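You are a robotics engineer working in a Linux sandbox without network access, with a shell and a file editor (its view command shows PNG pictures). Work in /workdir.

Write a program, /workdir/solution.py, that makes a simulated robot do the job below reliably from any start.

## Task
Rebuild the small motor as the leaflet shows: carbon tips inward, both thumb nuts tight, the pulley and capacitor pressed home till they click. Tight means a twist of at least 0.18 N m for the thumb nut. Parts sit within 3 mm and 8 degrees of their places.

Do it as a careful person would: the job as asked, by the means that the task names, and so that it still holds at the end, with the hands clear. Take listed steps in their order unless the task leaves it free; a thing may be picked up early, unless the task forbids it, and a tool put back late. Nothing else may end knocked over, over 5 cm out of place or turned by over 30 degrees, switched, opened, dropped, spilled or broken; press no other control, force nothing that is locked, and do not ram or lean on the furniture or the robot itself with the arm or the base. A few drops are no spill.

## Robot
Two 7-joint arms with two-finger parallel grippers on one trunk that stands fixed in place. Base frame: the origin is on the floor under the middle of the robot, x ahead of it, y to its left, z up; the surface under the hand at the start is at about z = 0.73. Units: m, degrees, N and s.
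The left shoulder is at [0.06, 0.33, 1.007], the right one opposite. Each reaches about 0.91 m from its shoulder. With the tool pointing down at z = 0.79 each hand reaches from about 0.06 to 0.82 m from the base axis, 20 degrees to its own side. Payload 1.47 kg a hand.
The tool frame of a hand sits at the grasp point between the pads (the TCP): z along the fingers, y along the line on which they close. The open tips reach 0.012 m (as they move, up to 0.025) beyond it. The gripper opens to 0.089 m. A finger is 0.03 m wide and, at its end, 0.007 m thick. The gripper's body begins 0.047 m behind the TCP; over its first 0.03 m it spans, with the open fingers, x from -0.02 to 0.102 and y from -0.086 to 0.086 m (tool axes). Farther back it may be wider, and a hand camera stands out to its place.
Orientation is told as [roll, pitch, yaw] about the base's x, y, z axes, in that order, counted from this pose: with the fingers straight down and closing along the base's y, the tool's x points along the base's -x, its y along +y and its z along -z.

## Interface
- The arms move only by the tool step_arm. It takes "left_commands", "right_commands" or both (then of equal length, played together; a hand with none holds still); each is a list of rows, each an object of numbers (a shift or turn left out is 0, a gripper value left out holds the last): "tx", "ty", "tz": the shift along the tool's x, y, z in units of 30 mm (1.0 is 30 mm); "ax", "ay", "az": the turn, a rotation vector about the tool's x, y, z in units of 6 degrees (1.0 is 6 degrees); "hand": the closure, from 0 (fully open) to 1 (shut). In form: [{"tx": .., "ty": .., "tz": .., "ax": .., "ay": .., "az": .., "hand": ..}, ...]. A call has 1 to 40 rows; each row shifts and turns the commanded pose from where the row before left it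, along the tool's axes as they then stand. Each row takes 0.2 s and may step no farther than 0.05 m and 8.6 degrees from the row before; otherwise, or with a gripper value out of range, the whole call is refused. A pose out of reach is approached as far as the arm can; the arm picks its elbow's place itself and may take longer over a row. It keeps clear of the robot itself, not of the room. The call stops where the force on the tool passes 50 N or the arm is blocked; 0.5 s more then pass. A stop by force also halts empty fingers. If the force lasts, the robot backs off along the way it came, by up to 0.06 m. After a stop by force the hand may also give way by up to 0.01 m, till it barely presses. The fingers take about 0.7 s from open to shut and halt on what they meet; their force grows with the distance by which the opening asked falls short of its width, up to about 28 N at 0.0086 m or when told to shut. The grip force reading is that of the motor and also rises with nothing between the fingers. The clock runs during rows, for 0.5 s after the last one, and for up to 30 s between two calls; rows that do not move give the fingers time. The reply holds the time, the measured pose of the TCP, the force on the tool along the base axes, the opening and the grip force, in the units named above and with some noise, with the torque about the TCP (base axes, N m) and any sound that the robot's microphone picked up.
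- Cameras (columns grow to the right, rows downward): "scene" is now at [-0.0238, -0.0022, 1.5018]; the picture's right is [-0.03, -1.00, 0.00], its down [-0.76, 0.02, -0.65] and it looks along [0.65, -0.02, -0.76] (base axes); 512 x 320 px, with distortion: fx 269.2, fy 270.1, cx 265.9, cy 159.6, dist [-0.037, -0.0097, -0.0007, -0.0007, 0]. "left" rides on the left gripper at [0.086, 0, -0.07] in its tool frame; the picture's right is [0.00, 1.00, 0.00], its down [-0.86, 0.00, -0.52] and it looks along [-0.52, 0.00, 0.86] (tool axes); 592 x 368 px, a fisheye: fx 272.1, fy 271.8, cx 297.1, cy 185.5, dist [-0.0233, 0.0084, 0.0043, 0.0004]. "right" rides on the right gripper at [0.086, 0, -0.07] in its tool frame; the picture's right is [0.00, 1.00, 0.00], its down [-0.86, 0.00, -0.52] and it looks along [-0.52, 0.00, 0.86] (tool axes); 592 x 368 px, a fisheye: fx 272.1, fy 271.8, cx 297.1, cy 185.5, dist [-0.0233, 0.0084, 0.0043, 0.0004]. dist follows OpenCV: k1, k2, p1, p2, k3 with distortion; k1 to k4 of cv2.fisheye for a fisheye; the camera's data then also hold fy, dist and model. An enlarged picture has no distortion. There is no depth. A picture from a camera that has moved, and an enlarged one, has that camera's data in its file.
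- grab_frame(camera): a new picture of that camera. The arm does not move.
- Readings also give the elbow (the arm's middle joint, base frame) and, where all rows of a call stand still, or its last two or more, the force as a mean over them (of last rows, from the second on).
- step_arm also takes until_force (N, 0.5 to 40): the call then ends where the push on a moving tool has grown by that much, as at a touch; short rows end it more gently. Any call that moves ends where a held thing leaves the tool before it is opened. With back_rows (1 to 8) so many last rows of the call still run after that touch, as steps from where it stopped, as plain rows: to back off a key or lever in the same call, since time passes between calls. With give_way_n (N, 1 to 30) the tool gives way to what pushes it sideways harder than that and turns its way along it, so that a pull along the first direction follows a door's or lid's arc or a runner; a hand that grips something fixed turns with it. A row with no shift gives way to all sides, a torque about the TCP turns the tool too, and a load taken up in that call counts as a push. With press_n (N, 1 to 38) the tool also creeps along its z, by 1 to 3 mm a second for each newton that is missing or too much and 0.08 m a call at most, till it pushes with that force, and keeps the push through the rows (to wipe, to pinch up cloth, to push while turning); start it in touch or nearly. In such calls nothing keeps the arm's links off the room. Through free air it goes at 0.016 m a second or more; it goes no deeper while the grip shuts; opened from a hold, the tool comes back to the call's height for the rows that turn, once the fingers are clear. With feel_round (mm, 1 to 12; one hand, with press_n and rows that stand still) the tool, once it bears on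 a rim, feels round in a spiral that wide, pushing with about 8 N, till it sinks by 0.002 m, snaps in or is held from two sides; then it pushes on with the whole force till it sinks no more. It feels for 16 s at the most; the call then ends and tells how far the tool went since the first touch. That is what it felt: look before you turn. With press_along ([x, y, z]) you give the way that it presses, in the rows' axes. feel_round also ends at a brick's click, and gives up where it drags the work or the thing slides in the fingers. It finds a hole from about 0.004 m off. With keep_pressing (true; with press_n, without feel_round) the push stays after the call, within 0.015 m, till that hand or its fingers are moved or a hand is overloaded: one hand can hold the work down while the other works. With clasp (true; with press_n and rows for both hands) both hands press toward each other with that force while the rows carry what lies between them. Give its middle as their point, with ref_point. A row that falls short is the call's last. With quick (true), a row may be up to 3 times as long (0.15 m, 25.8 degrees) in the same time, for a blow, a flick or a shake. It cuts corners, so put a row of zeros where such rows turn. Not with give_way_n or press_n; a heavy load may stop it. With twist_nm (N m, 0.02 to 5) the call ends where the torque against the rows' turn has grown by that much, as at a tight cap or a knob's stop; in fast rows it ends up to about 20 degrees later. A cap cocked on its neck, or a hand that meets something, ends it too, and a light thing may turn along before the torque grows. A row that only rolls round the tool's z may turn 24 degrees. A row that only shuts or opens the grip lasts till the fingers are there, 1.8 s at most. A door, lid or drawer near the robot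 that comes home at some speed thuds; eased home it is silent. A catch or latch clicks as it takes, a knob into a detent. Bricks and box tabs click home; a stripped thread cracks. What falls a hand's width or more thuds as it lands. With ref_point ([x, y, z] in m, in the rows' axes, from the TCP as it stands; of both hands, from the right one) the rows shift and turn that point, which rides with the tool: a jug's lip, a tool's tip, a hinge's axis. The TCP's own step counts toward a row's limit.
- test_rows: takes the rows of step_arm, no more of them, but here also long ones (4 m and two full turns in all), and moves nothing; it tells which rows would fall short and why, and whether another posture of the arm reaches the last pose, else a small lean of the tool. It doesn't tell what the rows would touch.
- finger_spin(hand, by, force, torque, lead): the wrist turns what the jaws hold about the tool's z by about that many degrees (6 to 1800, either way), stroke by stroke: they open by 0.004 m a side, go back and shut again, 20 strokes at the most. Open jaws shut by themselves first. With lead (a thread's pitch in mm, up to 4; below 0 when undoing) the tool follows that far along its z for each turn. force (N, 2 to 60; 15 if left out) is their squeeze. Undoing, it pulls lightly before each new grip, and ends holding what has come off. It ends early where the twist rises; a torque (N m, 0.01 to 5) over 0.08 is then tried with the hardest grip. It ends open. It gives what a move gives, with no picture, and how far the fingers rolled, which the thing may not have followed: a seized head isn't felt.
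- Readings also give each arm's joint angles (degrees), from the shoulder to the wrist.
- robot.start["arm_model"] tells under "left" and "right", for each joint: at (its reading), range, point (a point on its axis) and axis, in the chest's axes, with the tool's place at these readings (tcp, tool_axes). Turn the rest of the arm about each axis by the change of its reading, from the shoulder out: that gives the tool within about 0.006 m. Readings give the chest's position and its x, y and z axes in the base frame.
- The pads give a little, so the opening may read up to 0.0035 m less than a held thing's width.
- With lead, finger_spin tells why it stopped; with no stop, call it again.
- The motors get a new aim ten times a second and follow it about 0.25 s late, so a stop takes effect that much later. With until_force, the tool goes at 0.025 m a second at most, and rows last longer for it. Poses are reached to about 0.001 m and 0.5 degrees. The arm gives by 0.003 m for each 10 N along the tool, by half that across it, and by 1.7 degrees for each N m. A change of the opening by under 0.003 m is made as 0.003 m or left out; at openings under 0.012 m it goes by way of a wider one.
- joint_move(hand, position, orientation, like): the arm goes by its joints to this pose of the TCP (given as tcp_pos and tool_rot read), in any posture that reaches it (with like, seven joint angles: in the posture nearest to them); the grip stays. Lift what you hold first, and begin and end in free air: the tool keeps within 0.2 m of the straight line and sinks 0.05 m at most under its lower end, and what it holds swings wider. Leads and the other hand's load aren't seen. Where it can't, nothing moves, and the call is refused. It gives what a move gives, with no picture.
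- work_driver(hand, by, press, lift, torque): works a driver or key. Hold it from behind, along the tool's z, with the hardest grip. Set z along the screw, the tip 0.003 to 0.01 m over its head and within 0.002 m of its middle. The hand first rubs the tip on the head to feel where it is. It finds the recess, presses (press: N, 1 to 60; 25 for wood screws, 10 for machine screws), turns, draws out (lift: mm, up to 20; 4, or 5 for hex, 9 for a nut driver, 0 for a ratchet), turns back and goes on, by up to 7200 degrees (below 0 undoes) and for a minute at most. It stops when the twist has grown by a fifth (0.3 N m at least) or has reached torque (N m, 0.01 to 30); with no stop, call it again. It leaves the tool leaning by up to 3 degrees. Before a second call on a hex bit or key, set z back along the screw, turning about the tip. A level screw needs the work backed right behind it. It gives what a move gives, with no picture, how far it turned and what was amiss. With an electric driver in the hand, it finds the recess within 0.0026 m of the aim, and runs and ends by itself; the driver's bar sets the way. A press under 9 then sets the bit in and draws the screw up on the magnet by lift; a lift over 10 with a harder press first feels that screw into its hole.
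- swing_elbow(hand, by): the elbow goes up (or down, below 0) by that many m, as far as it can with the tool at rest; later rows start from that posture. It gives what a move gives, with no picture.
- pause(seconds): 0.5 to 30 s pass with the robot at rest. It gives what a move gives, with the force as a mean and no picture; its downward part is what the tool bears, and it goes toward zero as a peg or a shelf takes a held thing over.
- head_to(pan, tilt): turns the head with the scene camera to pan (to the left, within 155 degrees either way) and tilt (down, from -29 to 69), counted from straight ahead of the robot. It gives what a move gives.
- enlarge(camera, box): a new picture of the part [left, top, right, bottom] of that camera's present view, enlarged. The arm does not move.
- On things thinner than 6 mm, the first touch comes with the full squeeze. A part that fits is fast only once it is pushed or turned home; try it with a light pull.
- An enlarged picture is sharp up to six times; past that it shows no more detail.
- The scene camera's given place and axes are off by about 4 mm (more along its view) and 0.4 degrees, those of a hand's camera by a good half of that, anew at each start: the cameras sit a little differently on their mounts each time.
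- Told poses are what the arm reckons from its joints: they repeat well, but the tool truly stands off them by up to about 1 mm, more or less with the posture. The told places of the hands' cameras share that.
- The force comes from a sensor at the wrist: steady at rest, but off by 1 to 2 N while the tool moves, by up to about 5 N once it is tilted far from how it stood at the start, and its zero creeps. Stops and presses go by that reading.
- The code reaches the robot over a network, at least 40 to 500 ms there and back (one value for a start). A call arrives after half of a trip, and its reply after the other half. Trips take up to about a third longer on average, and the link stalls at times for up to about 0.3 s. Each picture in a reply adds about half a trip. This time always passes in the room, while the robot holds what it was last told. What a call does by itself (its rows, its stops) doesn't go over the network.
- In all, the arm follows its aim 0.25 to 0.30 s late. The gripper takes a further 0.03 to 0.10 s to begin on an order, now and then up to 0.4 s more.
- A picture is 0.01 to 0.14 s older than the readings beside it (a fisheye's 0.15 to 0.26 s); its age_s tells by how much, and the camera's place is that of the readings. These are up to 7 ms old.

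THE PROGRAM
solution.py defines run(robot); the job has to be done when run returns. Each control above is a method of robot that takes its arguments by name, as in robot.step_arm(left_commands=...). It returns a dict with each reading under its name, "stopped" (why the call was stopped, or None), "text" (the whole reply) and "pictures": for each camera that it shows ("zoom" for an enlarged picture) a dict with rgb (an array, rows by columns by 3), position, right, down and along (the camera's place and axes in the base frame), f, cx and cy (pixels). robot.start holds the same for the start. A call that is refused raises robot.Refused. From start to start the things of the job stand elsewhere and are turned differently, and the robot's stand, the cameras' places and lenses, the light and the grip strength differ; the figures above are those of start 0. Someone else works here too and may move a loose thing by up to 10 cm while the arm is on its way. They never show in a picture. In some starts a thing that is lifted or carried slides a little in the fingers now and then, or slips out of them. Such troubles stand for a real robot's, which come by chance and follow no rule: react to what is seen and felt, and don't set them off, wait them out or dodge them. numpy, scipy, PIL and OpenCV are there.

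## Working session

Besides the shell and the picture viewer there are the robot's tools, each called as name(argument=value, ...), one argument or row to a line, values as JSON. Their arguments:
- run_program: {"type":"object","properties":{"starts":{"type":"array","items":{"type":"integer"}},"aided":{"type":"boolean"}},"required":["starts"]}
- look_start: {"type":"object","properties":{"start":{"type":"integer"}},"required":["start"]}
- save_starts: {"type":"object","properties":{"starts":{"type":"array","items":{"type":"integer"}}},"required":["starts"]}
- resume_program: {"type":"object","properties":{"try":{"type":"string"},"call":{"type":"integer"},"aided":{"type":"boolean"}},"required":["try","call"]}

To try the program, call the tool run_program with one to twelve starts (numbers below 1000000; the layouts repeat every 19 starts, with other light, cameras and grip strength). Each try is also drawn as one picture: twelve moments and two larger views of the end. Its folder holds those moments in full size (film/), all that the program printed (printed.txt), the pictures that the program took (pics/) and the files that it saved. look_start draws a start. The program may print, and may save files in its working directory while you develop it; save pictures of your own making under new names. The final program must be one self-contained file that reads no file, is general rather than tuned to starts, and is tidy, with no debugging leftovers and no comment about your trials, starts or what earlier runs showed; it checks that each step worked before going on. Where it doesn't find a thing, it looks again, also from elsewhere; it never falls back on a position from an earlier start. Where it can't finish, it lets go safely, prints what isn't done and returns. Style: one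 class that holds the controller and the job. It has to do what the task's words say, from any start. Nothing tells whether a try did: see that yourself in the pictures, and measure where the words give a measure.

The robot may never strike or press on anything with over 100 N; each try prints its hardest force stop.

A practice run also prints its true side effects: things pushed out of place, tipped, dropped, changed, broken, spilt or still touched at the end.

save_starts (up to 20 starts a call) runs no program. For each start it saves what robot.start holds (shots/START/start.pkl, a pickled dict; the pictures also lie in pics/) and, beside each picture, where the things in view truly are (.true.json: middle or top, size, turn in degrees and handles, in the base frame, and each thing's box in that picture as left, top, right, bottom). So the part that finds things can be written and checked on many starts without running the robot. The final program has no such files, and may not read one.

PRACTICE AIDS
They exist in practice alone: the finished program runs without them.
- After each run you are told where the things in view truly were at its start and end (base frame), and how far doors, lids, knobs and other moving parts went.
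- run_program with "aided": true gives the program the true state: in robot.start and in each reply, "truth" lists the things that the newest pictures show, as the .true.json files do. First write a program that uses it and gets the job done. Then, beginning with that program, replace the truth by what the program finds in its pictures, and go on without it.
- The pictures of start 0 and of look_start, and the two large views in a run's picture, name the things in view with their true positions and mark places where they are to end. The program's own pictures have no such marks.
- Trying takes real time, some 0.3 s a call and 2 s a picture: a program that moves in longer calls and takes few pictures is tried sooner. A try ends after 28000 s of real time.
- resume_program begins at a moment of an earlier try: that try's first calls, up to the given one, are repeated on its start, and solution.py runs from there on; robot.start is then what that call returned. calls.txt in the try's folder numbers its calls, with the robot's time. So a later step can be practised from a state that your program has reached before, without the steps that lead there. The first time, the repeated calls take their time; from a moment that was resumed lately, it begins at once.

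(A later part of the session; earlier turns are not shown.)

View /tmp/m.png

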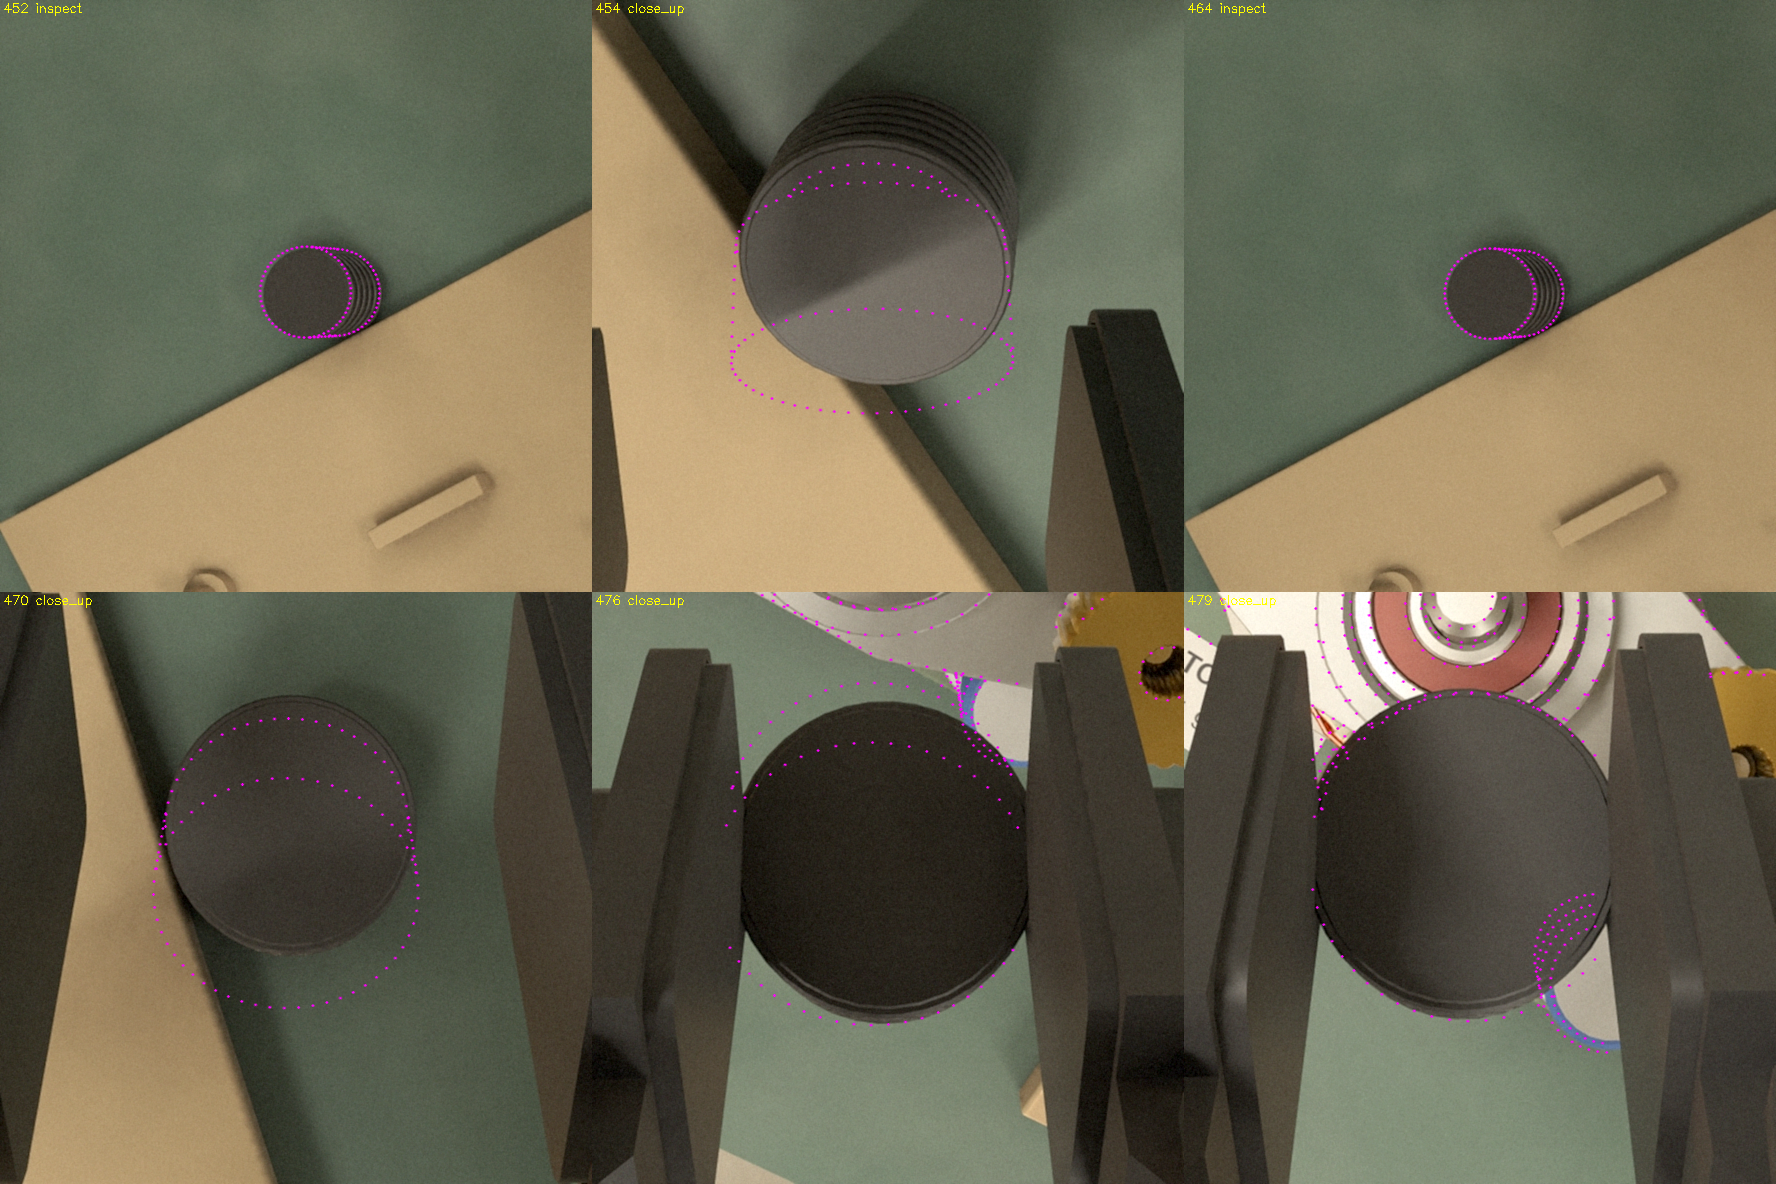

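```bash
cd /workdir; cat dev/e_find.py
```

```text
# ---------------------------------------------------------------- finding things

def paint_map(view, paint):
    """For each pixel, how surely it shows this paint and not the table or a board."""
    if paint not in view.cache:
        if "tones" not in view.cache:
            view.cache["tones"] = (tones(blurred(view, 0.7)) - view.tint).astype(np.float32)
        likeness = {name: np.exp(-0.5 * np.sum(((view.cache["tones"] - COLOURS[name][0]) / COLOURS[name][1]) ** 2, -1))
                    for name in {paint, "green", "wood"}}
        view.cache[paint] = (likeness[paint] / (sum(likeness.values()) + 0.1)).astype(np.float32)
    return view.cache[paint]


def edge_field(view, sigma):
    """The direction of the edges near each pixel, as a vector at twice their angle."""
    image = blurred(view, 0.7)
    gx, gy = (cv2.Sobel(image, cv2.CV_32F, *order) / 8 / (norm(image)[..., None] + 60) for order in ((1, 0), (0, 1)))
    field = np.dstack([np.sum(gx * gx - gy * gy, 2), np.sum(2 * gx * gy, 2), np.sum(gx * gx + gy * gy, 2)])
    field = cv2.GaussianBlur(field / np.sqrt(field[..., 2:] + 1e-5), (0, 0), sigma)
    return field[..., :2] / (field[..., 2:] + 0.015)


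def thinned(values, most):
    return values[np.linspace(0, len(values) - 1, most).astype(int)] if len(values) > most else values


def seen_spots(shape, T, view):
    """Pixels and paints of the shape's surface as the view should show it, each paint weighed by its area."""
    eye = carry(inverse(T), view.T[:3, 3])
    facing = np.sum(unit(eye - shape.spots) * shape.spot_normals, 1)
    chosen = thinned(np.flatnonzero(facing > 0.2), 120)
    chosen = chosen[~hidden(shape.spots[chosen], eye, shape.planes)]
    world = carry(T, shape.spots[chosen])
    pixels, paints = project(view, world)[0], shape.paints[chosen]
    shown = in_frame(view, pixels, 0) & ~hidden(world, view.T[:3, 3], view.blockers)
    weights = facing[chosen][shown] / np.sqrt(np.bincount(paints[shown], facing[chosen][shown])[paints[shown]])
    return pixels[shown], paints[shown], weights / max(weights.sum(), 1e-6)


def colour_match(shape, T, view):
    pixels, paints, weights = seen_spots(shape, T, view)
    columns, rows = np.round(pixels).astype(int).T
    return float(sum(paint_map(view, PAINTS[k])[rows, columns] @ (weights * (paints == k)) for k in set(paints)))


def spill(shape, T, view):
    """How much the shape's telling paint goes on beyond its outline, as it wouldn't round the real thing."""
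    pixels, depth = project(view, carry(T, thinned(shape.skin, 300)))
    mask = np.zeros(view.rgb.shape[:2], np.uint8)
    cv2.fillConvexPoly(mask, cv2.convexHull(np.round(pixels).astype(np.int32)), 1)
    away = cv2.distanceTransform(1 - mask, cv2.DIST_L2, 3) * depth.mean() / view.f
    ring = np.argwhere((away > 2) & (away < 5))
    if not len(ring):
        return 0.0
    ring = thinned(ring, 150)
    shown = ~hidden(view.T[:3, 3] + ray(view, ring[:, ::-1]) * (depth.max() + 60), view.T[:3, 3], view.blockers)
    return float(np.mean(paint_map(view, shape.mark)[tuple(ring.T)] * shown))


def attitudes(rests, step=7.5):
    """The rotations in which a shape with these rests may lie on a level top."""
    return [turn(Z, yaw) @ R for R, period in rests for yaw in np.arange(0, max(period, 1), step)]


def foot(shape, T):
    """The height of the shape's lowest point."""
    return carry(T, shape.skin)[:, 2].min()


def tipped(R, yaws=(-12, 0, 12)):
    """R and the rotations near it in which a part leans on an edge, a peg or another part."""
    return [R] + [turn(turn(Z, way) @ X, tilt) @ turn(Z, yaw) @ R for tilt in (13, 27, 41) for way in range(0, 360, 45) for yaw in yaws]


def grain_for(shape):
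    return float(max(np.clip(shape.radius / 22, 0.7, 1.8), shape.radius / 45))


def match_templates(shape, view, point, level, spread, rotations, keep=3):
    """The poses within spread of the point, resting at this level, whose outlines and colours suit the view best."""
    grain = grain_for(shape)
    crop = cropped(view, point, 1.25 * shape.radius + spread + 4, grain)
    size, reach = len(crop.rgb), int(spread / grain)
    field = edge_field(crop, 1.1).reshape(-1, 2)
    field = field[:, 0] + 1j * field[:, 1]
    steps = np.array(list(itertools.product(range(-reach, reach + 1), repeat=2)))
    steps = steps[norm(steps) <= reach + 0.5]
    index = lambda pixels: np.clip(np.round(pixels).astype(int) @ (1, size) + (steps @ (1, size))[:, None], 0, size * size - 1)
    middle, found = np.full(2, (size - 1) / 2), []
    for R in rotations:
        height = level - np.min((shape.skin - shape.middle) @ R[2])
        T = pose(on_level(crop, middle, height) - R @ shape.middle, R)
        points, tangents, shown = seen_edges(shape, T, crop, 260)
        if shown.sum() < 10:
            continue
        world = carry(T, points[shown])
        normals = image_normals(crop, world, tangents[shown] @ R.T)[0] @ (1, 1j)
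        scores = (field[index(project(crop, world)[0])] @ np.conj(normals ** 2).astype(np.complex64)).real / (len(world) + 8)
        pixels, paints, weights = seen_spots(shape, T, crop)
        for k in set(paints):
            scores += 0.6 * paint_map(crop, PAINTS[k]).ravel()[index(pixels[paints == k])] @ weights[paints == k]
        best = scores.argmax()
        found.append((scores[best], pose(on_level(crop, middle + steps[best], height) - R @ shape.middle, R)))
    chosen = []
    for _, T in sorted(found, key=lambda entry: -entry[0]):
        if len(chosen) < keep and all(norm(difference(T, other)[3:]) > 0.3 for other in chosen):
            chosen.append(T)
    return chosen


def blobs(shape, view, level):
    """Where the shape's telling paint stands out in the view: points at this level, the strongest first."""
    scale = view.f / norm(on_level(view, view.centre, level) - view.T[:3, 3])
    paint = paint_map(view, shape.mark)
    sigma = max(1.0, 0.4 * min(shape.radius, 35) * scale)
    gathered = cv2.GaussianBlur(paint, (0, 0), sigma) - cv2.GaussianBlur(paint, (0, 0), 2.5 * sigma)
    rows, columns = np.nonzero((gathered == ndimage.maximum_filter(gathered, int(3 * sigma) | 1)) & (gathered > 0.045))
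    return on_level(view, np.c_[columns, rows][np.argsort(-gathered[rows, columns])], level)


def judge(shape, T, view):
    """How well the view bears out this pose: about 1 for a clear match, under 0.7 for none."""
    crop = cropped(view, carry(T, shape.middle), 1.25 * shape.radius + 6, 0.7 * grain_for(shape))
    points, tangents, shown = seen_edges(shape, T, crop)
    world = carry(T, points[shown])
    inside = in_frame(view, project(view, world)[0])
    if inside.sum() < 10:
        return 0.0
    normals = image_normals(crop, world, tangents[shown] @ T[:3, :3].T)[0] @ (1, 1j)
    field = sample(edge_field(crop, 0.9), project(crop, world)[0][:, None])[:, 0] @ (1, 1j)
    edges = np.sum((field * np.conj(normals ** 2)).real * inside) / (len(world) + 8)
    return float(edges + 0.6 * colour_match(shape, T, crop) - (0.6 * spill(shape, T, crop) if shape.mark else 0))


def settle(shape, T, view, prior):
    """A matched template drawn onto the picture's edges, and its score."""
    grain = grain_for(shape)
    crop = cropped(view, carry(T, shape.middle), 1.25 * shape.radius + 10, 0.5 * grain)
    T = fit_pose(shape, T, [crop], (2.5 * grain, 1.5 * grain, grain), prior).T
    return judge(shape, T, view), T


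def still_there(shape, T, view):
    """Whether the view bears out the shape where it was found before."""
    middle = carry(T, shape.middle)
    if not in_frame(view, project(view, middle)[0]):
        return False
    score, now = settle(shape, T, view, belief((3, 3, 1), 3))
    return score > 0.75 and norm(carry(now, shape.middle) - middle) < 5


def table_outline(view, level):
    """The corners of the table top, which shows as the largest field of green and wood."""
    mask = (paint_map(view, "green") + paint_map(view, "wood") > 0.6).astype(np.uint8)
    _, labels, stats, _ = cv2.connectedComponentsWithStats(cv2.morphologyEx(mask, cv2.MORPH_OPEN, np.ones((3, 3))))
    green = np.bincount(labels.ravel(), (paint_map(view, "green") > 0.6).ravel())
    pixels = np.argwhere(np.isin(labels, 1 + np.flatnonzero(green[1:] > 0.1 * green[1:].max())))[:, ::-1]
    return cv2.boxPoints(cv2.minAreaRect(on_level(view, pixels, level)[:, :2].astype(np.float32)))


def find_fixtures(view, level):
    """The poses of the two boards, the base between them and the leaflet behind it; None where one doesn't show."""
    mask = cv2.morphologyEx((paint_map(view, "wood") > 0.5).astype(np.uint8), cv2.MORPH_OPEN, np.ones((5, 5)))
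    _, _, stats, middles = cv2.connectedComponentsWithStats(mask)
    table = table_outline(view, level)
    middles = [p for p in on_level(view, middles[1 + np.argsort(-stats[1:, 4])], level) if within(table, p) > 60][:2]
    if len(middles) < 2:
        return None
    left, right = sorted(middles, key=lambda p: -p[1])
    facing = [turn(Z, yaw) for yaw in np.arange(-135, -44, 3)]
    searches = {"left board": (left, 60, facing), "right board": (right, 60, facing),
                "base": ((left + right) / 2 + 40 * Z, 130, [turn(Z, yaw) for yaw in range(0, 360, 6)]),
                "leaflet": ((left + right) / 2 + (320, 0, 130), 260, [R @ turn(Z, 90) @ turn(X, 90) for R in facing])}
    found = {}
    for name, (point, spread, rotations) in searches.items():
        starts = match_templates(SHAPES[name], view, point, level, spread, rotations, 2)
        found[name] = max((settle(SHAPES[name], T, view, belief((15, 15, 0.5), 0.1, 5)) for T in starts), key=lambda entry: entry[0])
    return found


def within(polygon, point):
    """How far inside the polygon the point lies, seen from above."""
    return cv2.pointPolygonTest(np.asarray(polygon, np.float32), (float(point[0]), float(point[1])), True)


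def find_kind(shape, rests, view, level_at, allowed):
    """Scores and poses of all that could be this part; level_at gives the height of the ground, allowed sifts places."""
    found, tried = [], []
    lift = min(shape.middle[2], 60 if shape.radius > 60 else 35)
    for seed in blobs(shape, view, level_at(on_level(view, view.centre, TABLE)) + lift):
        if len(tried) >= 14 or not allowed(seed) or any(norm(seed - other) < 0.5 * shape.radius for other in tried):
            continue
        tried.append(seed)
        for T in match_templates(shape, view, seed, level_at(seed), 0.6 * shape.radius + 3, attitudes(rests), 2):
            score, T = settle(shape, T, view, belief((8, 8, 1), 6, 8))
            if allowed(carry(T, shape.middle)):
                found.append((score, T))
    return found


def find_leaning(shape, T, view):
    """Scores and poses of the shape where it leans on something, near a pose in which it matches poorly."""
    starts = match_templates(shape, view, carry(T, shape.middle), foot(shape, T), 0.3 * shape.radius + 3, tipped(T[:3, :3]))
    return [settle(shape, start, view, belief((8, 8, 2), 8)) for start in starts]


def same_place(shape, T, other_shape, other_T, eye):
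    """Whether two finds are two readings of one thing: they lie in one another, or in one line of sight."""
    middle, other = carry(T, shape.middle), carry(other_T, other_shape.middle)
    if norm(middle - other) > shape.radius + other_shape.radius + 10:
        return False
    inside = depth_in(planes_at(other_T, other_shape.planes), carry(T, thinned(shape.skin, 100))).max(1) > -0.5
    aside = norm(np.cross(unit(middle - eye), other - middle))
    return inside.mean() > 0.35 or aside < 0.55 * min(shape.radius, other_shape.radius)


def sharp_fit(shape, T, views, prior, anchor=None, reaches=(2.0, 1.2, 0.7, 0.45)):
    """A pose fitted to close views, with a score that counts colours and edges alike."""
    middle = carry(T, shape.middle)
    crops = [cropped(view, middle, 1.25 * shape.radius + 8, max(shape.radius / 170, project(view, middle)[1] / view.f)) for view in views]
    fit = fit_pose(shape, T, crops, reaches, prior, anchor)
    fit.score = 0.6 * np.mean([judge(shape, fit.T, view) for view in views]) + 0.6 * fit.support
    return fit


def explained(shape, T, view):
    """The length (mm) of the picture's edges that the shape accounts for in this pose."""
    grain = 0.35 * grain_for(shape)
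    crop = cropped(view, carry(T, shape.middle), 1.25 * shape.radius + 4, grain)
    ridges = cv2.Canny(np.uint8(110 * np.log1p(np.clip(blurred(crop, 1.0), 0, 255) / 30)), 14, 28, L2gradient=True)
    points, tangents, shown = seen_edges(shape, T, crop)
    ends = project(crop, carry(T, points[shown, None] + tangents[shown, None] * [[-1.2], [1.2]]))[0]
    mask = cv2.polylines(np.zeros_like(ridges), np.round(ends).astype(np.int32), False, 1, 3)
    return grain * np.count_nonzero(ridges * mask)


def best_reading(shape, fits, view):
    """Of several fits to one thing, that which suits the view and leaves the least of it unexplained."""
    lengths = np.array([explained(shape, fit.T, view) for fit in fits])
    return fits[np.argmax([fit.score for fit in fits] + 0.8 * lengths / max(lengths.max(), 1))]


def perched(shape, T):
    """Whether the shape at T stands on a narrow side."""
    return all(angle_between(R[2], T[2, :3]) > 50 for R, _ in shape.usual) and len(shape.rests) > len(shape.usual)


def locate(shape, T, view, spread):
    """The best fit of the shape within spread of T in a close view, or None; unlike T on or off a perch, it must show better."""
    groups = filter(None, (shape.usual, shape.rests[len(shape.usual):]))
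    fits = filter(None, (locate_resting(shape, rests, view, carry(T, shape.middle), foot(shape, T), spread) for rests in groups))
    return max(fits, key=lambda fit: fit.score + 0.15 * (perched(shape, fit.T) == perched(shape, T)), default=None)


def locate_resting(shape, rests, view, point, level, spread):
    """The best fit of the shape within spread of the point, on or near one of these rests; or None."""
    starts = match_templates(shape, view, point, level, spread, attitudes(rests), 4)
    for T in list(starts):
        turned = any(period for R, period in rests if angle_between(R[2], T[2, :3]) < 45)
        starts += match_templates(shape, view, carry(T, shape.middle), level, 5, tipped(T[:3, :3], (-12, 0, 12) if turned else (0,)), 2)
    settled = sorted((settle(shape, T, view, belief(6, 12)) for T in starts), key=lambda entry: -entry[0])
    fits = [sharp_fit(shape, T, [view], belief(6, 12)) for _, T in settled[:4]]
    if not fits:
        return None
    T = best_reading(shape, fits, view).T
    fits.append(sharp_fit(shape, levelled(shape, T, np.inf), [view], belief(6, 3)))
    for R in [turn(Z, flip) @ turn(Y, roll) for flip in (0, 180) for roll in (0, 90, 180, 270)][1:]:
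        other_way = match_templates(shape, view, carry(T, shape.middle), foot(shape, T), 7, [T[:3, :3] @ R], 1)
        fits += [sharp_fit(shape, start, [view], belief(6, 12)) for start in other_way]
    return best_reading(shape, fits, view)


def sight_spread(view, point, across, along):
    """The covariance of a point seen from the view; across is in mm, along a share of the distance."""
    sight = (point - view.T[:3, 3]) * along
    return np.outer(sight, sight) + across ** 2 * np.eye(3)


def trusted(shape, fit, view, along):
    """The information of a fit about the shape's middle, less what small errors of the shape and the camera spoil."""
    lever = np.eye(6)
    lever[:3, 3:] = np.cross(np.eye(3), fit.T[:3, :3] @ shape.middle).T
    spread = lever @ np.linalg.inv(fit.information) @ lever.T + np.diag([0, 0, 0, 1, 1, 1]) * (0.2 / shape.radius) ** 2
    spread[:3, :3] += sight_spread(view, carry(fit.T, shape.middle), 0.1, max(along, 0.22 / shape.radius))
    return np.linalg.inv(spread)


def follow_up(shape, T, view, spread):
    """The best fit of the shape in a close view, given its pose to within spread and a few degrees."""
    refine = lambda start: sharp_fit(shape, start, [view], belief(6, 2.5), reaches=(2.5, 2.0, 1.2, 0.7, 0.45))
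    fits = [refine(T)]
    for rise in (0, 5, -5, 10, -10):
        starts = match_templates(shape, view, carry(T, shape.middle) + rise * Z, foot(shape, T) + rise, spread, [T[:3, :3]], 1)
        fits += [refine(start) for start in starts]
        if max(fit.support for fit in fits) > 0.8:
            break
    return max(fits, key=lambda fit: fit.score)


def fit_held(shape, T, view, pinch):
    """The best fit of a part that may have swung or slid between the pads; pinch is their frame, with y across them."""
    moved = lambda swing, slide=0: shifted(pinch @ pose(R=turn(Y, swing)) @ inverse(pinch) @ T, -slide * Z)
    refine = lambda start, play: sharp_fit(shape, start, [view], belief_about(pinch, start, (3, 0.8, 3), (0.8, play, 0.8)),
                                           reaches=(2.5, 2, 1.2, 0.7, 0.45))
    best = refine(T, 1.0)
    merit = lambda fit: fit.score + fit.support
    if best.support < 0.88:
        starts = match_templates(shape, view, carry(T, shape.middle), foot(shape, T), 6, [T[:3, :3]])
        best = max([best] + [refine(start, 1.0) for start in starts], key=merit)
    if best.support < 0.88:
        best = max([best] + [refine(moved(*move), 3) for move in itertools.product((0, -1.5, 1.5, -5, 5), (0, 3, 6))], key=merit)
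    if best.support < 0.65:
        rotations = [moved(swing)[:3, :3] for swing in range(-36, 37, 4)]
        starts = match_templates(shape, view, carry(T, shape.middle), foot(shape, T), 0.3 * shape.radius + 6, rotations)
        best = max([best] + [refine(start, 5) for start in starts], key=merit)
    return best


def sits_at(shape, T, views):
    """Whether the views show the part seated at T, and not above it, askew or not at all; only two can tell aside from above."""
    middle, stereo = carry(T, shape.middle), len(views) > 1
    starts = [shifted(T, rise * Z) for rise in (0, 3, 6)]
    if stereo:
        starts += [pose(middle + 2 * Z, turn(axis, tilt)) @ pose(-middle) @ T for axis in T[:3, :2].T for tilt in (9, -9)]
    fits = [sharp_fit(shape, start, views, belief((1.5, 1.5, 2.5), 5) if stereo else belief((0.4, 0.4, 2.5), 2.5)) for start in starts]
    rise = lambda fit: carry(fit.T, shape.middle)[2] - middle[2]
    fit = max(fits, key=lambda fit: fit.score - (0.005 if stereo else 0.025) * abs(rise(fit)))
    level = angle_between(fit.T[:3, 2], T[:3, 2]) < max(4.5, 75 / shape.radius)
    return level and fit.score > (0.62 if shape.mark == "steel" else 0.85 if stereo else 0.75) and rise(fit) < (1.9 if stereo else 2.8)


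def levelled(shape, T, most=1.2):
    """T set exactly as the shape rests on a level top, if that moves its rim by so many mm at most."""
    ups = [R[2] for R, _ in shape.rests] + [Z, -Z]
    if any(period == ROUND for _, period in shape.rests):
        ups.append(unit(T[2, :3] * (1, 1, 0) + 1e-9))
    up = min(ups, key=lambda way: angle_between(way, T[2, :3]))
    if np.radians(angle_between(up, T[2, :3])) * shape.radius > most:
        return T
    middle = carry(T, shape.middle)
    return pose(middle, aligning(T[:3, :3] @ up, Z)) @ pose(-middle) @ T
```

```bash
cd /workdir; cat dev/c_vision.py; grep -n "pulley" dev/d_parts.py dev/f_plan.py
```

```text
# ---------------------------------------------------------------- pictures

def told_pose(picture):
    axes = Rotation.from_matrix(np.c_[picture["right"], picture["down"], picture["along"]]).as_matrix()
    return pose(np.array(picture["position"]) * 1000, axes)


def read_view(picture, mount, cast):
    """A pinhole view; mount is the correction to the camera's told place, cast the tone in which it mostly shows the table."""
    told, rgb = told_pose(picture), np.asarray(picture["rgb"], np.float32)
    return SimpleNamespace(told=told, T=told @ mount, f=picture["f"], centre=np.array([picture["cx"], picture["cy"]]),
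                           rgb=rgb, tint=table_tint(rgb, cast), cache={}, blockers=np.zeros((0, 18, 4)))


def tones(rgb):
    level = np.log(np.maximum(rgb, 0) + 6)
    return np.stack([level[..., 0] - level[..., 1], level[..., 2] - level[..., 1], level.mean(-1)], -1)


def lit_tones(rgb):
    found = tones(cv2.resize(np.asarray(rgb, np.float32), (96, 96), interpolation=cv2.INTER_AREA)).reshape(-1, 3)
    return found[found[:, 2] > 3.7]


def colour_cast(rgb):
    """The tone of the table in a wide picture, in which it is the greenest thing of any size."""
    found = lit_tones(rgb)
    green = found[(found[:, :2].max(1) < 0.05) & (found[:, :2].sum(1) < -0.2)]
    if len(green) < 100:
        return np.array([-0.16, -0.17, 4.55])
    return np.median(green[green[:, 0] < np.percentile(green[:, 0], 15) + 0.1], 0)


def table_tint(rgb, cast):
    """The tone that the table has in this picture, judged by the table itself or else by a board."""
    found = lit_tones(rgb) - cast
    green = found[(found[:, 0] < 0.1) & (found[:, 1] < 0.22)]
    wood = found - (0.335, -0.14, 0.47)
    chosen = green if len(green) > 400 else wood[norm(wood[:, :2]) < 0.13]
    if len(chosen) < 100:
        return cast
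    return cast + np.median(chosen[chosen[:, 2] >= np.percentile(chosen[:, 2], 20)], 0)


def cropped(view, point, half, grain):
    """The part of the view within half (mm) of the point, at grain mm a pixel."""
    pixel, depth = project(view, point)
    zoom, size = depth / (view.f * grain), 2 * int(half / grain) + 1
    shift = (size - 1) / 2 - zoom * pixel
    source = blurred(view, 0.4 / zoom) if zoom < 0.7 else view.rgb
    rgb = cv2.warpAffine(source, np.c_[np.eye(2) * zoom, shift], (size, size), flags=cv2.INTER_CUBIC, borderMode=cv2.BORDER_REPLICATE)
    return SimpleNamespace(**{**vars(view), "f": view.f * zoom, "centre": view.centre * zoom + shift, "rgb": rgb, "cache": {}})


def project(view, points):
    """Pixels and depths of points."""
    local = (np.asarray(points, float) - view.T[:3, 3]) @ view.T[:3, :3]
    depth = np.maximum(local[..., 2], 1e-3)
    return view.centre + view.f * local[..., :2] / depth[..., None], depth


def ray(view, pixels):
    flat = (np.asarray(pixels, float) - view.centre) / view.f
    return unit(np.concatenate([flat, np.ones(flat.shape[:-1] + (1,))], -1) @ view.T[:3, :3].T)


def raw_pixel(lens, T, point):
    """Where the point shows in the unenlarged picture of a camera at T."""
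    local = carry(inverse(T), point)
    angle = np.radians(angle_between(local, Z))
    spread = angle if "fish" in lens.get("model", "") else np.tan(min(angle, 1.2))
    return np.array([lens["cx"], lens["cy"]]) + lens["f"] * spread * (1 + lens["dist"][0] * spread ** 2) * unit(local[:2])


def on_level(view, pixels, z):
    rays = ray(view, pixels)
    return view.T[:3, 3] + rays * ((z - view.T[2, 3]) / np.minimum(rays[..., 2:], -1e-3))


def in_frame(view, pixels, border=2):
    height, width = view.rgb.shape[:2]
    return (pixels >= border).all(-1) & (pixels < (width - 1 - border, height - 1 - border)).all(-1)


def blurred(view, sigma):
    sigma = 0.7 * 1.5 ** max(0, round(np.log(sigma / 0.7) / np.log(1.5)))
    if sigma not in view.cache:
        view.cache[sigma] = cv2.GaussianBlur(view.rgb, (0, 0), sigma)
    return view.cache[sigma]


def sample(image, pixels):
    flat = pixels.reshape(len(pixels), -1, 2).astype(np.float32)
    values = cv2.remap(image, flat, None, cv2.INTER_LINEAR, borderMode=cv2.BORDER_REPLICATE)
    return values.reshape(pixels.shape[:-1] + image.shape[2:])


def image_normals(view, points, tangents):
    """Unit normals of the edges in the picture, and how little each edge is foreshortened."""
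    pixels, depth = project(view, points)
    along = project(view, points + 0.1 * tangents)[0] - pixels
    return unit(along[:, ::-1] * [1, -1]), norm(along) * depth / (0.1 * view.f)


def seen_edges(shape, T, view, most=1000):
    """The shape's edge points and tangents (own frame), and which of them the view should show."""
    eye = carry(inverse(T), view.T[:3, 3])
    points, tangents = (thinned(values, most) for values in outline(shape, eye))
    world = carry(T, points)
    shown = in_frame(view, project(view, world)[0]) & (image_normals(view, world, tangents @ T[:3, :3].T)[1] > 0.25)
    shown[shown] = ~hidden(points[shown], eye, shape.planes)
    shown[shown] = ~hidden(world[shown], view.T[:3, 3], view.blockers)
    return points, tangents, shown


def find_edges(view, pixels, normals, reach):
    """For each pixel, the offset along its normal to the best edge within reach, and that edge's strength (0 to 1)."""
    step = max(0.7, reach / 7)
    offsets = step * np.arange(-int(reach / step) - 2, int(reach / step) + 3)
    along = normals[:, ::-1] * [1, -1]
    lines = pixels[:, None, None] + offsets[:, None, None] * normals[:, None, None]
    strips = sample(blurred(view, step), lines + step * np.array([-3, -1.5, 0, 1.5, 3])[:, None] * along[:, None, None])
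    profile = strips.mean(2)
    slope = norm(profile[:, 2:] - profile[:, :-2])
    unevenness = norm(strips[:, 1:-1, 3:].mean(2) - strips[:, 1:-1, :2].mean(2))
    contrast = np.maximum(slope - 0.3 * unevenness, 0) / (norm(profile[:, 1:-1]) + 60)
    peak = (slope[:, 1:-1] > slope[:, :-2]) & (slope[:, 1:-1] >= slope[:, 2:])
    strength = peak * np.clip((contrast[:, 1:-1] - 0.015) / 0.06, 0, 1)
    merit = strength * contrast[:, 1:-1] ** 0.35 * np.exp(-1.5 * (offsets[2:-2] / reach) ** 2)
    best, rows = merit.argmax(1), np.arange(len(pixels))
    before, top, after = (slope[rows, best + k] for k in range(3))
    fraction = np.clip(0.5 * (after - before) / np.maximum(2 * top - before - after, 1e-6), -0.5, 0.5)
    return offsets[2:-2][best] + fraction * step, strength[rows, best]


def pixel_rates(view, world, normals, origin):
    """How far each edge pixel moves along its normal for a shift (mm) or a turn about origin (radians)."""
    pixels, depth = project(view, world)
    flat = (pixels - view.centre) / view.f
    by_shift = (np.c_[normals, -np.sum(normals * flat, 1)] * (view.f / depth)[:, None]) @ view.T[:3, :3].T
    return np.c_[by_shift, np.cross(world - origin, by_shift)]


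def belief(shift, tilt, spin=None):
    """The information of a pose known to within these spreads (mm, degrees)."""
    spreads = np.r_[np.broadcast_to(shift, 3), np.radians([tilt, tilt, tilt if spin is None else spin])]
    return np.diag(spreads ** -2.0)


def belief_about(frame, T, shift, turns):
    """The information of the pose T, given spreads along and about the axes of another frame, at that frame's origin."""
    back = frame[:3, :3].T
    rates = np.block([[back, back @ np.cross(np.eye(3), T[:3, 3] - frame[:3, 3])], [np.zeros((3, 3)), back]])
    return rates.T @ np.diag(np.r_[shift, np.radians(turns)] ** -2.0) @ rates


def fit_pose(shape, T, views, reaches=(3.0, 1.5, 0.8, 0.5), prior=None, anchor=None):
    """Pull the shape's edges onto those in the views; reaches are the search widths (mm), round by round."""
    prior = belief(10, 20) if prior is None else prior
    anchor = T if anchor is None else anchor
    information, support = prior, []
    for reach in reaches:
        seen = [(view, *seen_edges(shape, T, view)) for view in views]
        for _ in range(3):
            rates, offsets, weights, widths, support = [], [], [], [], []
            for view, points, tangents, shown in seen:
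                if shown.sum() < 8:
                    support.append(0.0)
                    continue
                world = carry(T, points[shown])
                pixels, depth = project(view, world)
                normals = image_normals(view, world, tangents[shown] @ T[:3, :3].T)[0]
                scale = view.f / np.median(depth)
                width = max(2.2, reach * scale)
                offset, strength = find_edges(view, pixels, normals, width)
                support.append(np.mean(np.minimum(2 * strength, 1) * (np.abs(offset) < max(1.1, 0.35 * scale))))
                rates.append(pixel_rates(view, world, normals, T[:3, 3]))
                offsets.append(offset)
                weights.append(strength * min(1.0, 60 / shown.sum()))
                widths.append(np.full(len(offset), width))
            if not rates:
                return SimpleNamespace(T=T, support=0.0, supports=support, information=prior)
            J, r, w, width = np.vstack(rates), *(np.concatenate(a) for a in (offsets, weights, widths))
            step = np.zeros(6)
            for _ in range(3):
                robust = w / (1 + ((r - J @ step) / (0.3 * width)) ** 2) ** 2 / (0.25 * width) ** 2
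                information = J.T @ (J * robust[:, None]) + prior
                step = np.linalg.solve(information, J.T @ (robust * r) - prior @ difference(T, anchor))
            T = nudged(T, step)
    return SimpleNamespace(T=T, support=float(np.mean(support)), supports=support, information=information)


def loosened(information, spread):
    """The information left once a further error, given as a covariance, is allowed for."""
    return np.linalg.inv(np.linalg.inv(information) + spread)


def merged(T, information, other, other_information):
    """The pose that best suits two estimates, and its information."""
    total = information + other_information
    return nudged(T, np.linalg.solve(total, other_information @ difference(other, T))), total


def surprise(T, information, other, other_information):
    """By how many spreads two estimates differ."""
    step = difference(other, T)
    return np.sqrt(step @ loosened(information, np.linalg.inv(other_information)) @ step)


def calibrate(sightings, priors):
    """A camera's mount correction and the poses of fixed things, from sightings (name, view, fit) and priors (pose, information)."""
    names = list(priors)
    whiteners = [np.linalg.cholesky(loosened(fit.information, np.linalg.inv(belief(0.25, 0.08)))).T for _, _, fit in sightings]

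    def unpack(x):
        return nudged(np.eye(4), x[0]), {name: nudged(priors[name][0], step) for name, step in zip(names, x[1:])}

    def misfit(x):
        x = x.reshape(-1, 6)
        mount, poses = unpack(x)
        errors = [W @ difference(view.told @ mount @ inverse(view.T) @ fit.T, poses[name])
                  for (name, view, fit), W in zip(sightings, whiteners)]
        errors += [np.sqrt(priors[name][1]) @ step for name, step in zip(names, x[1:])]
        return np.concatenate(errors + [np.sqrt(belief(3.5, 0.35)) @ x[0]])

    scale = np.tile([1, 1, 1, 0.003, 0.003, 0.003], len(names) + 1)
    return unpack(optimize.least_squares(misfit, 0 * scale, loss="soft_l1", x_scale=scale).x.reshape(-1, 6))
dev/d_parts.py:131:def pulley_features():
dev/d_parts.py:158:    "pulley": build(pulley_features(), mark="black", rests=[(UPRIGHT, ROUND), (OVERTURNED, ROUND), (LYING, 360)]),
dev/f_plan.py:185:    "pulley": [grip(Y, 30, (0, 0, 5.5), (0, 0, 20)), grip(Z, 20, (-6, -6, 10), (6, 6, 10), 1.0)],
```

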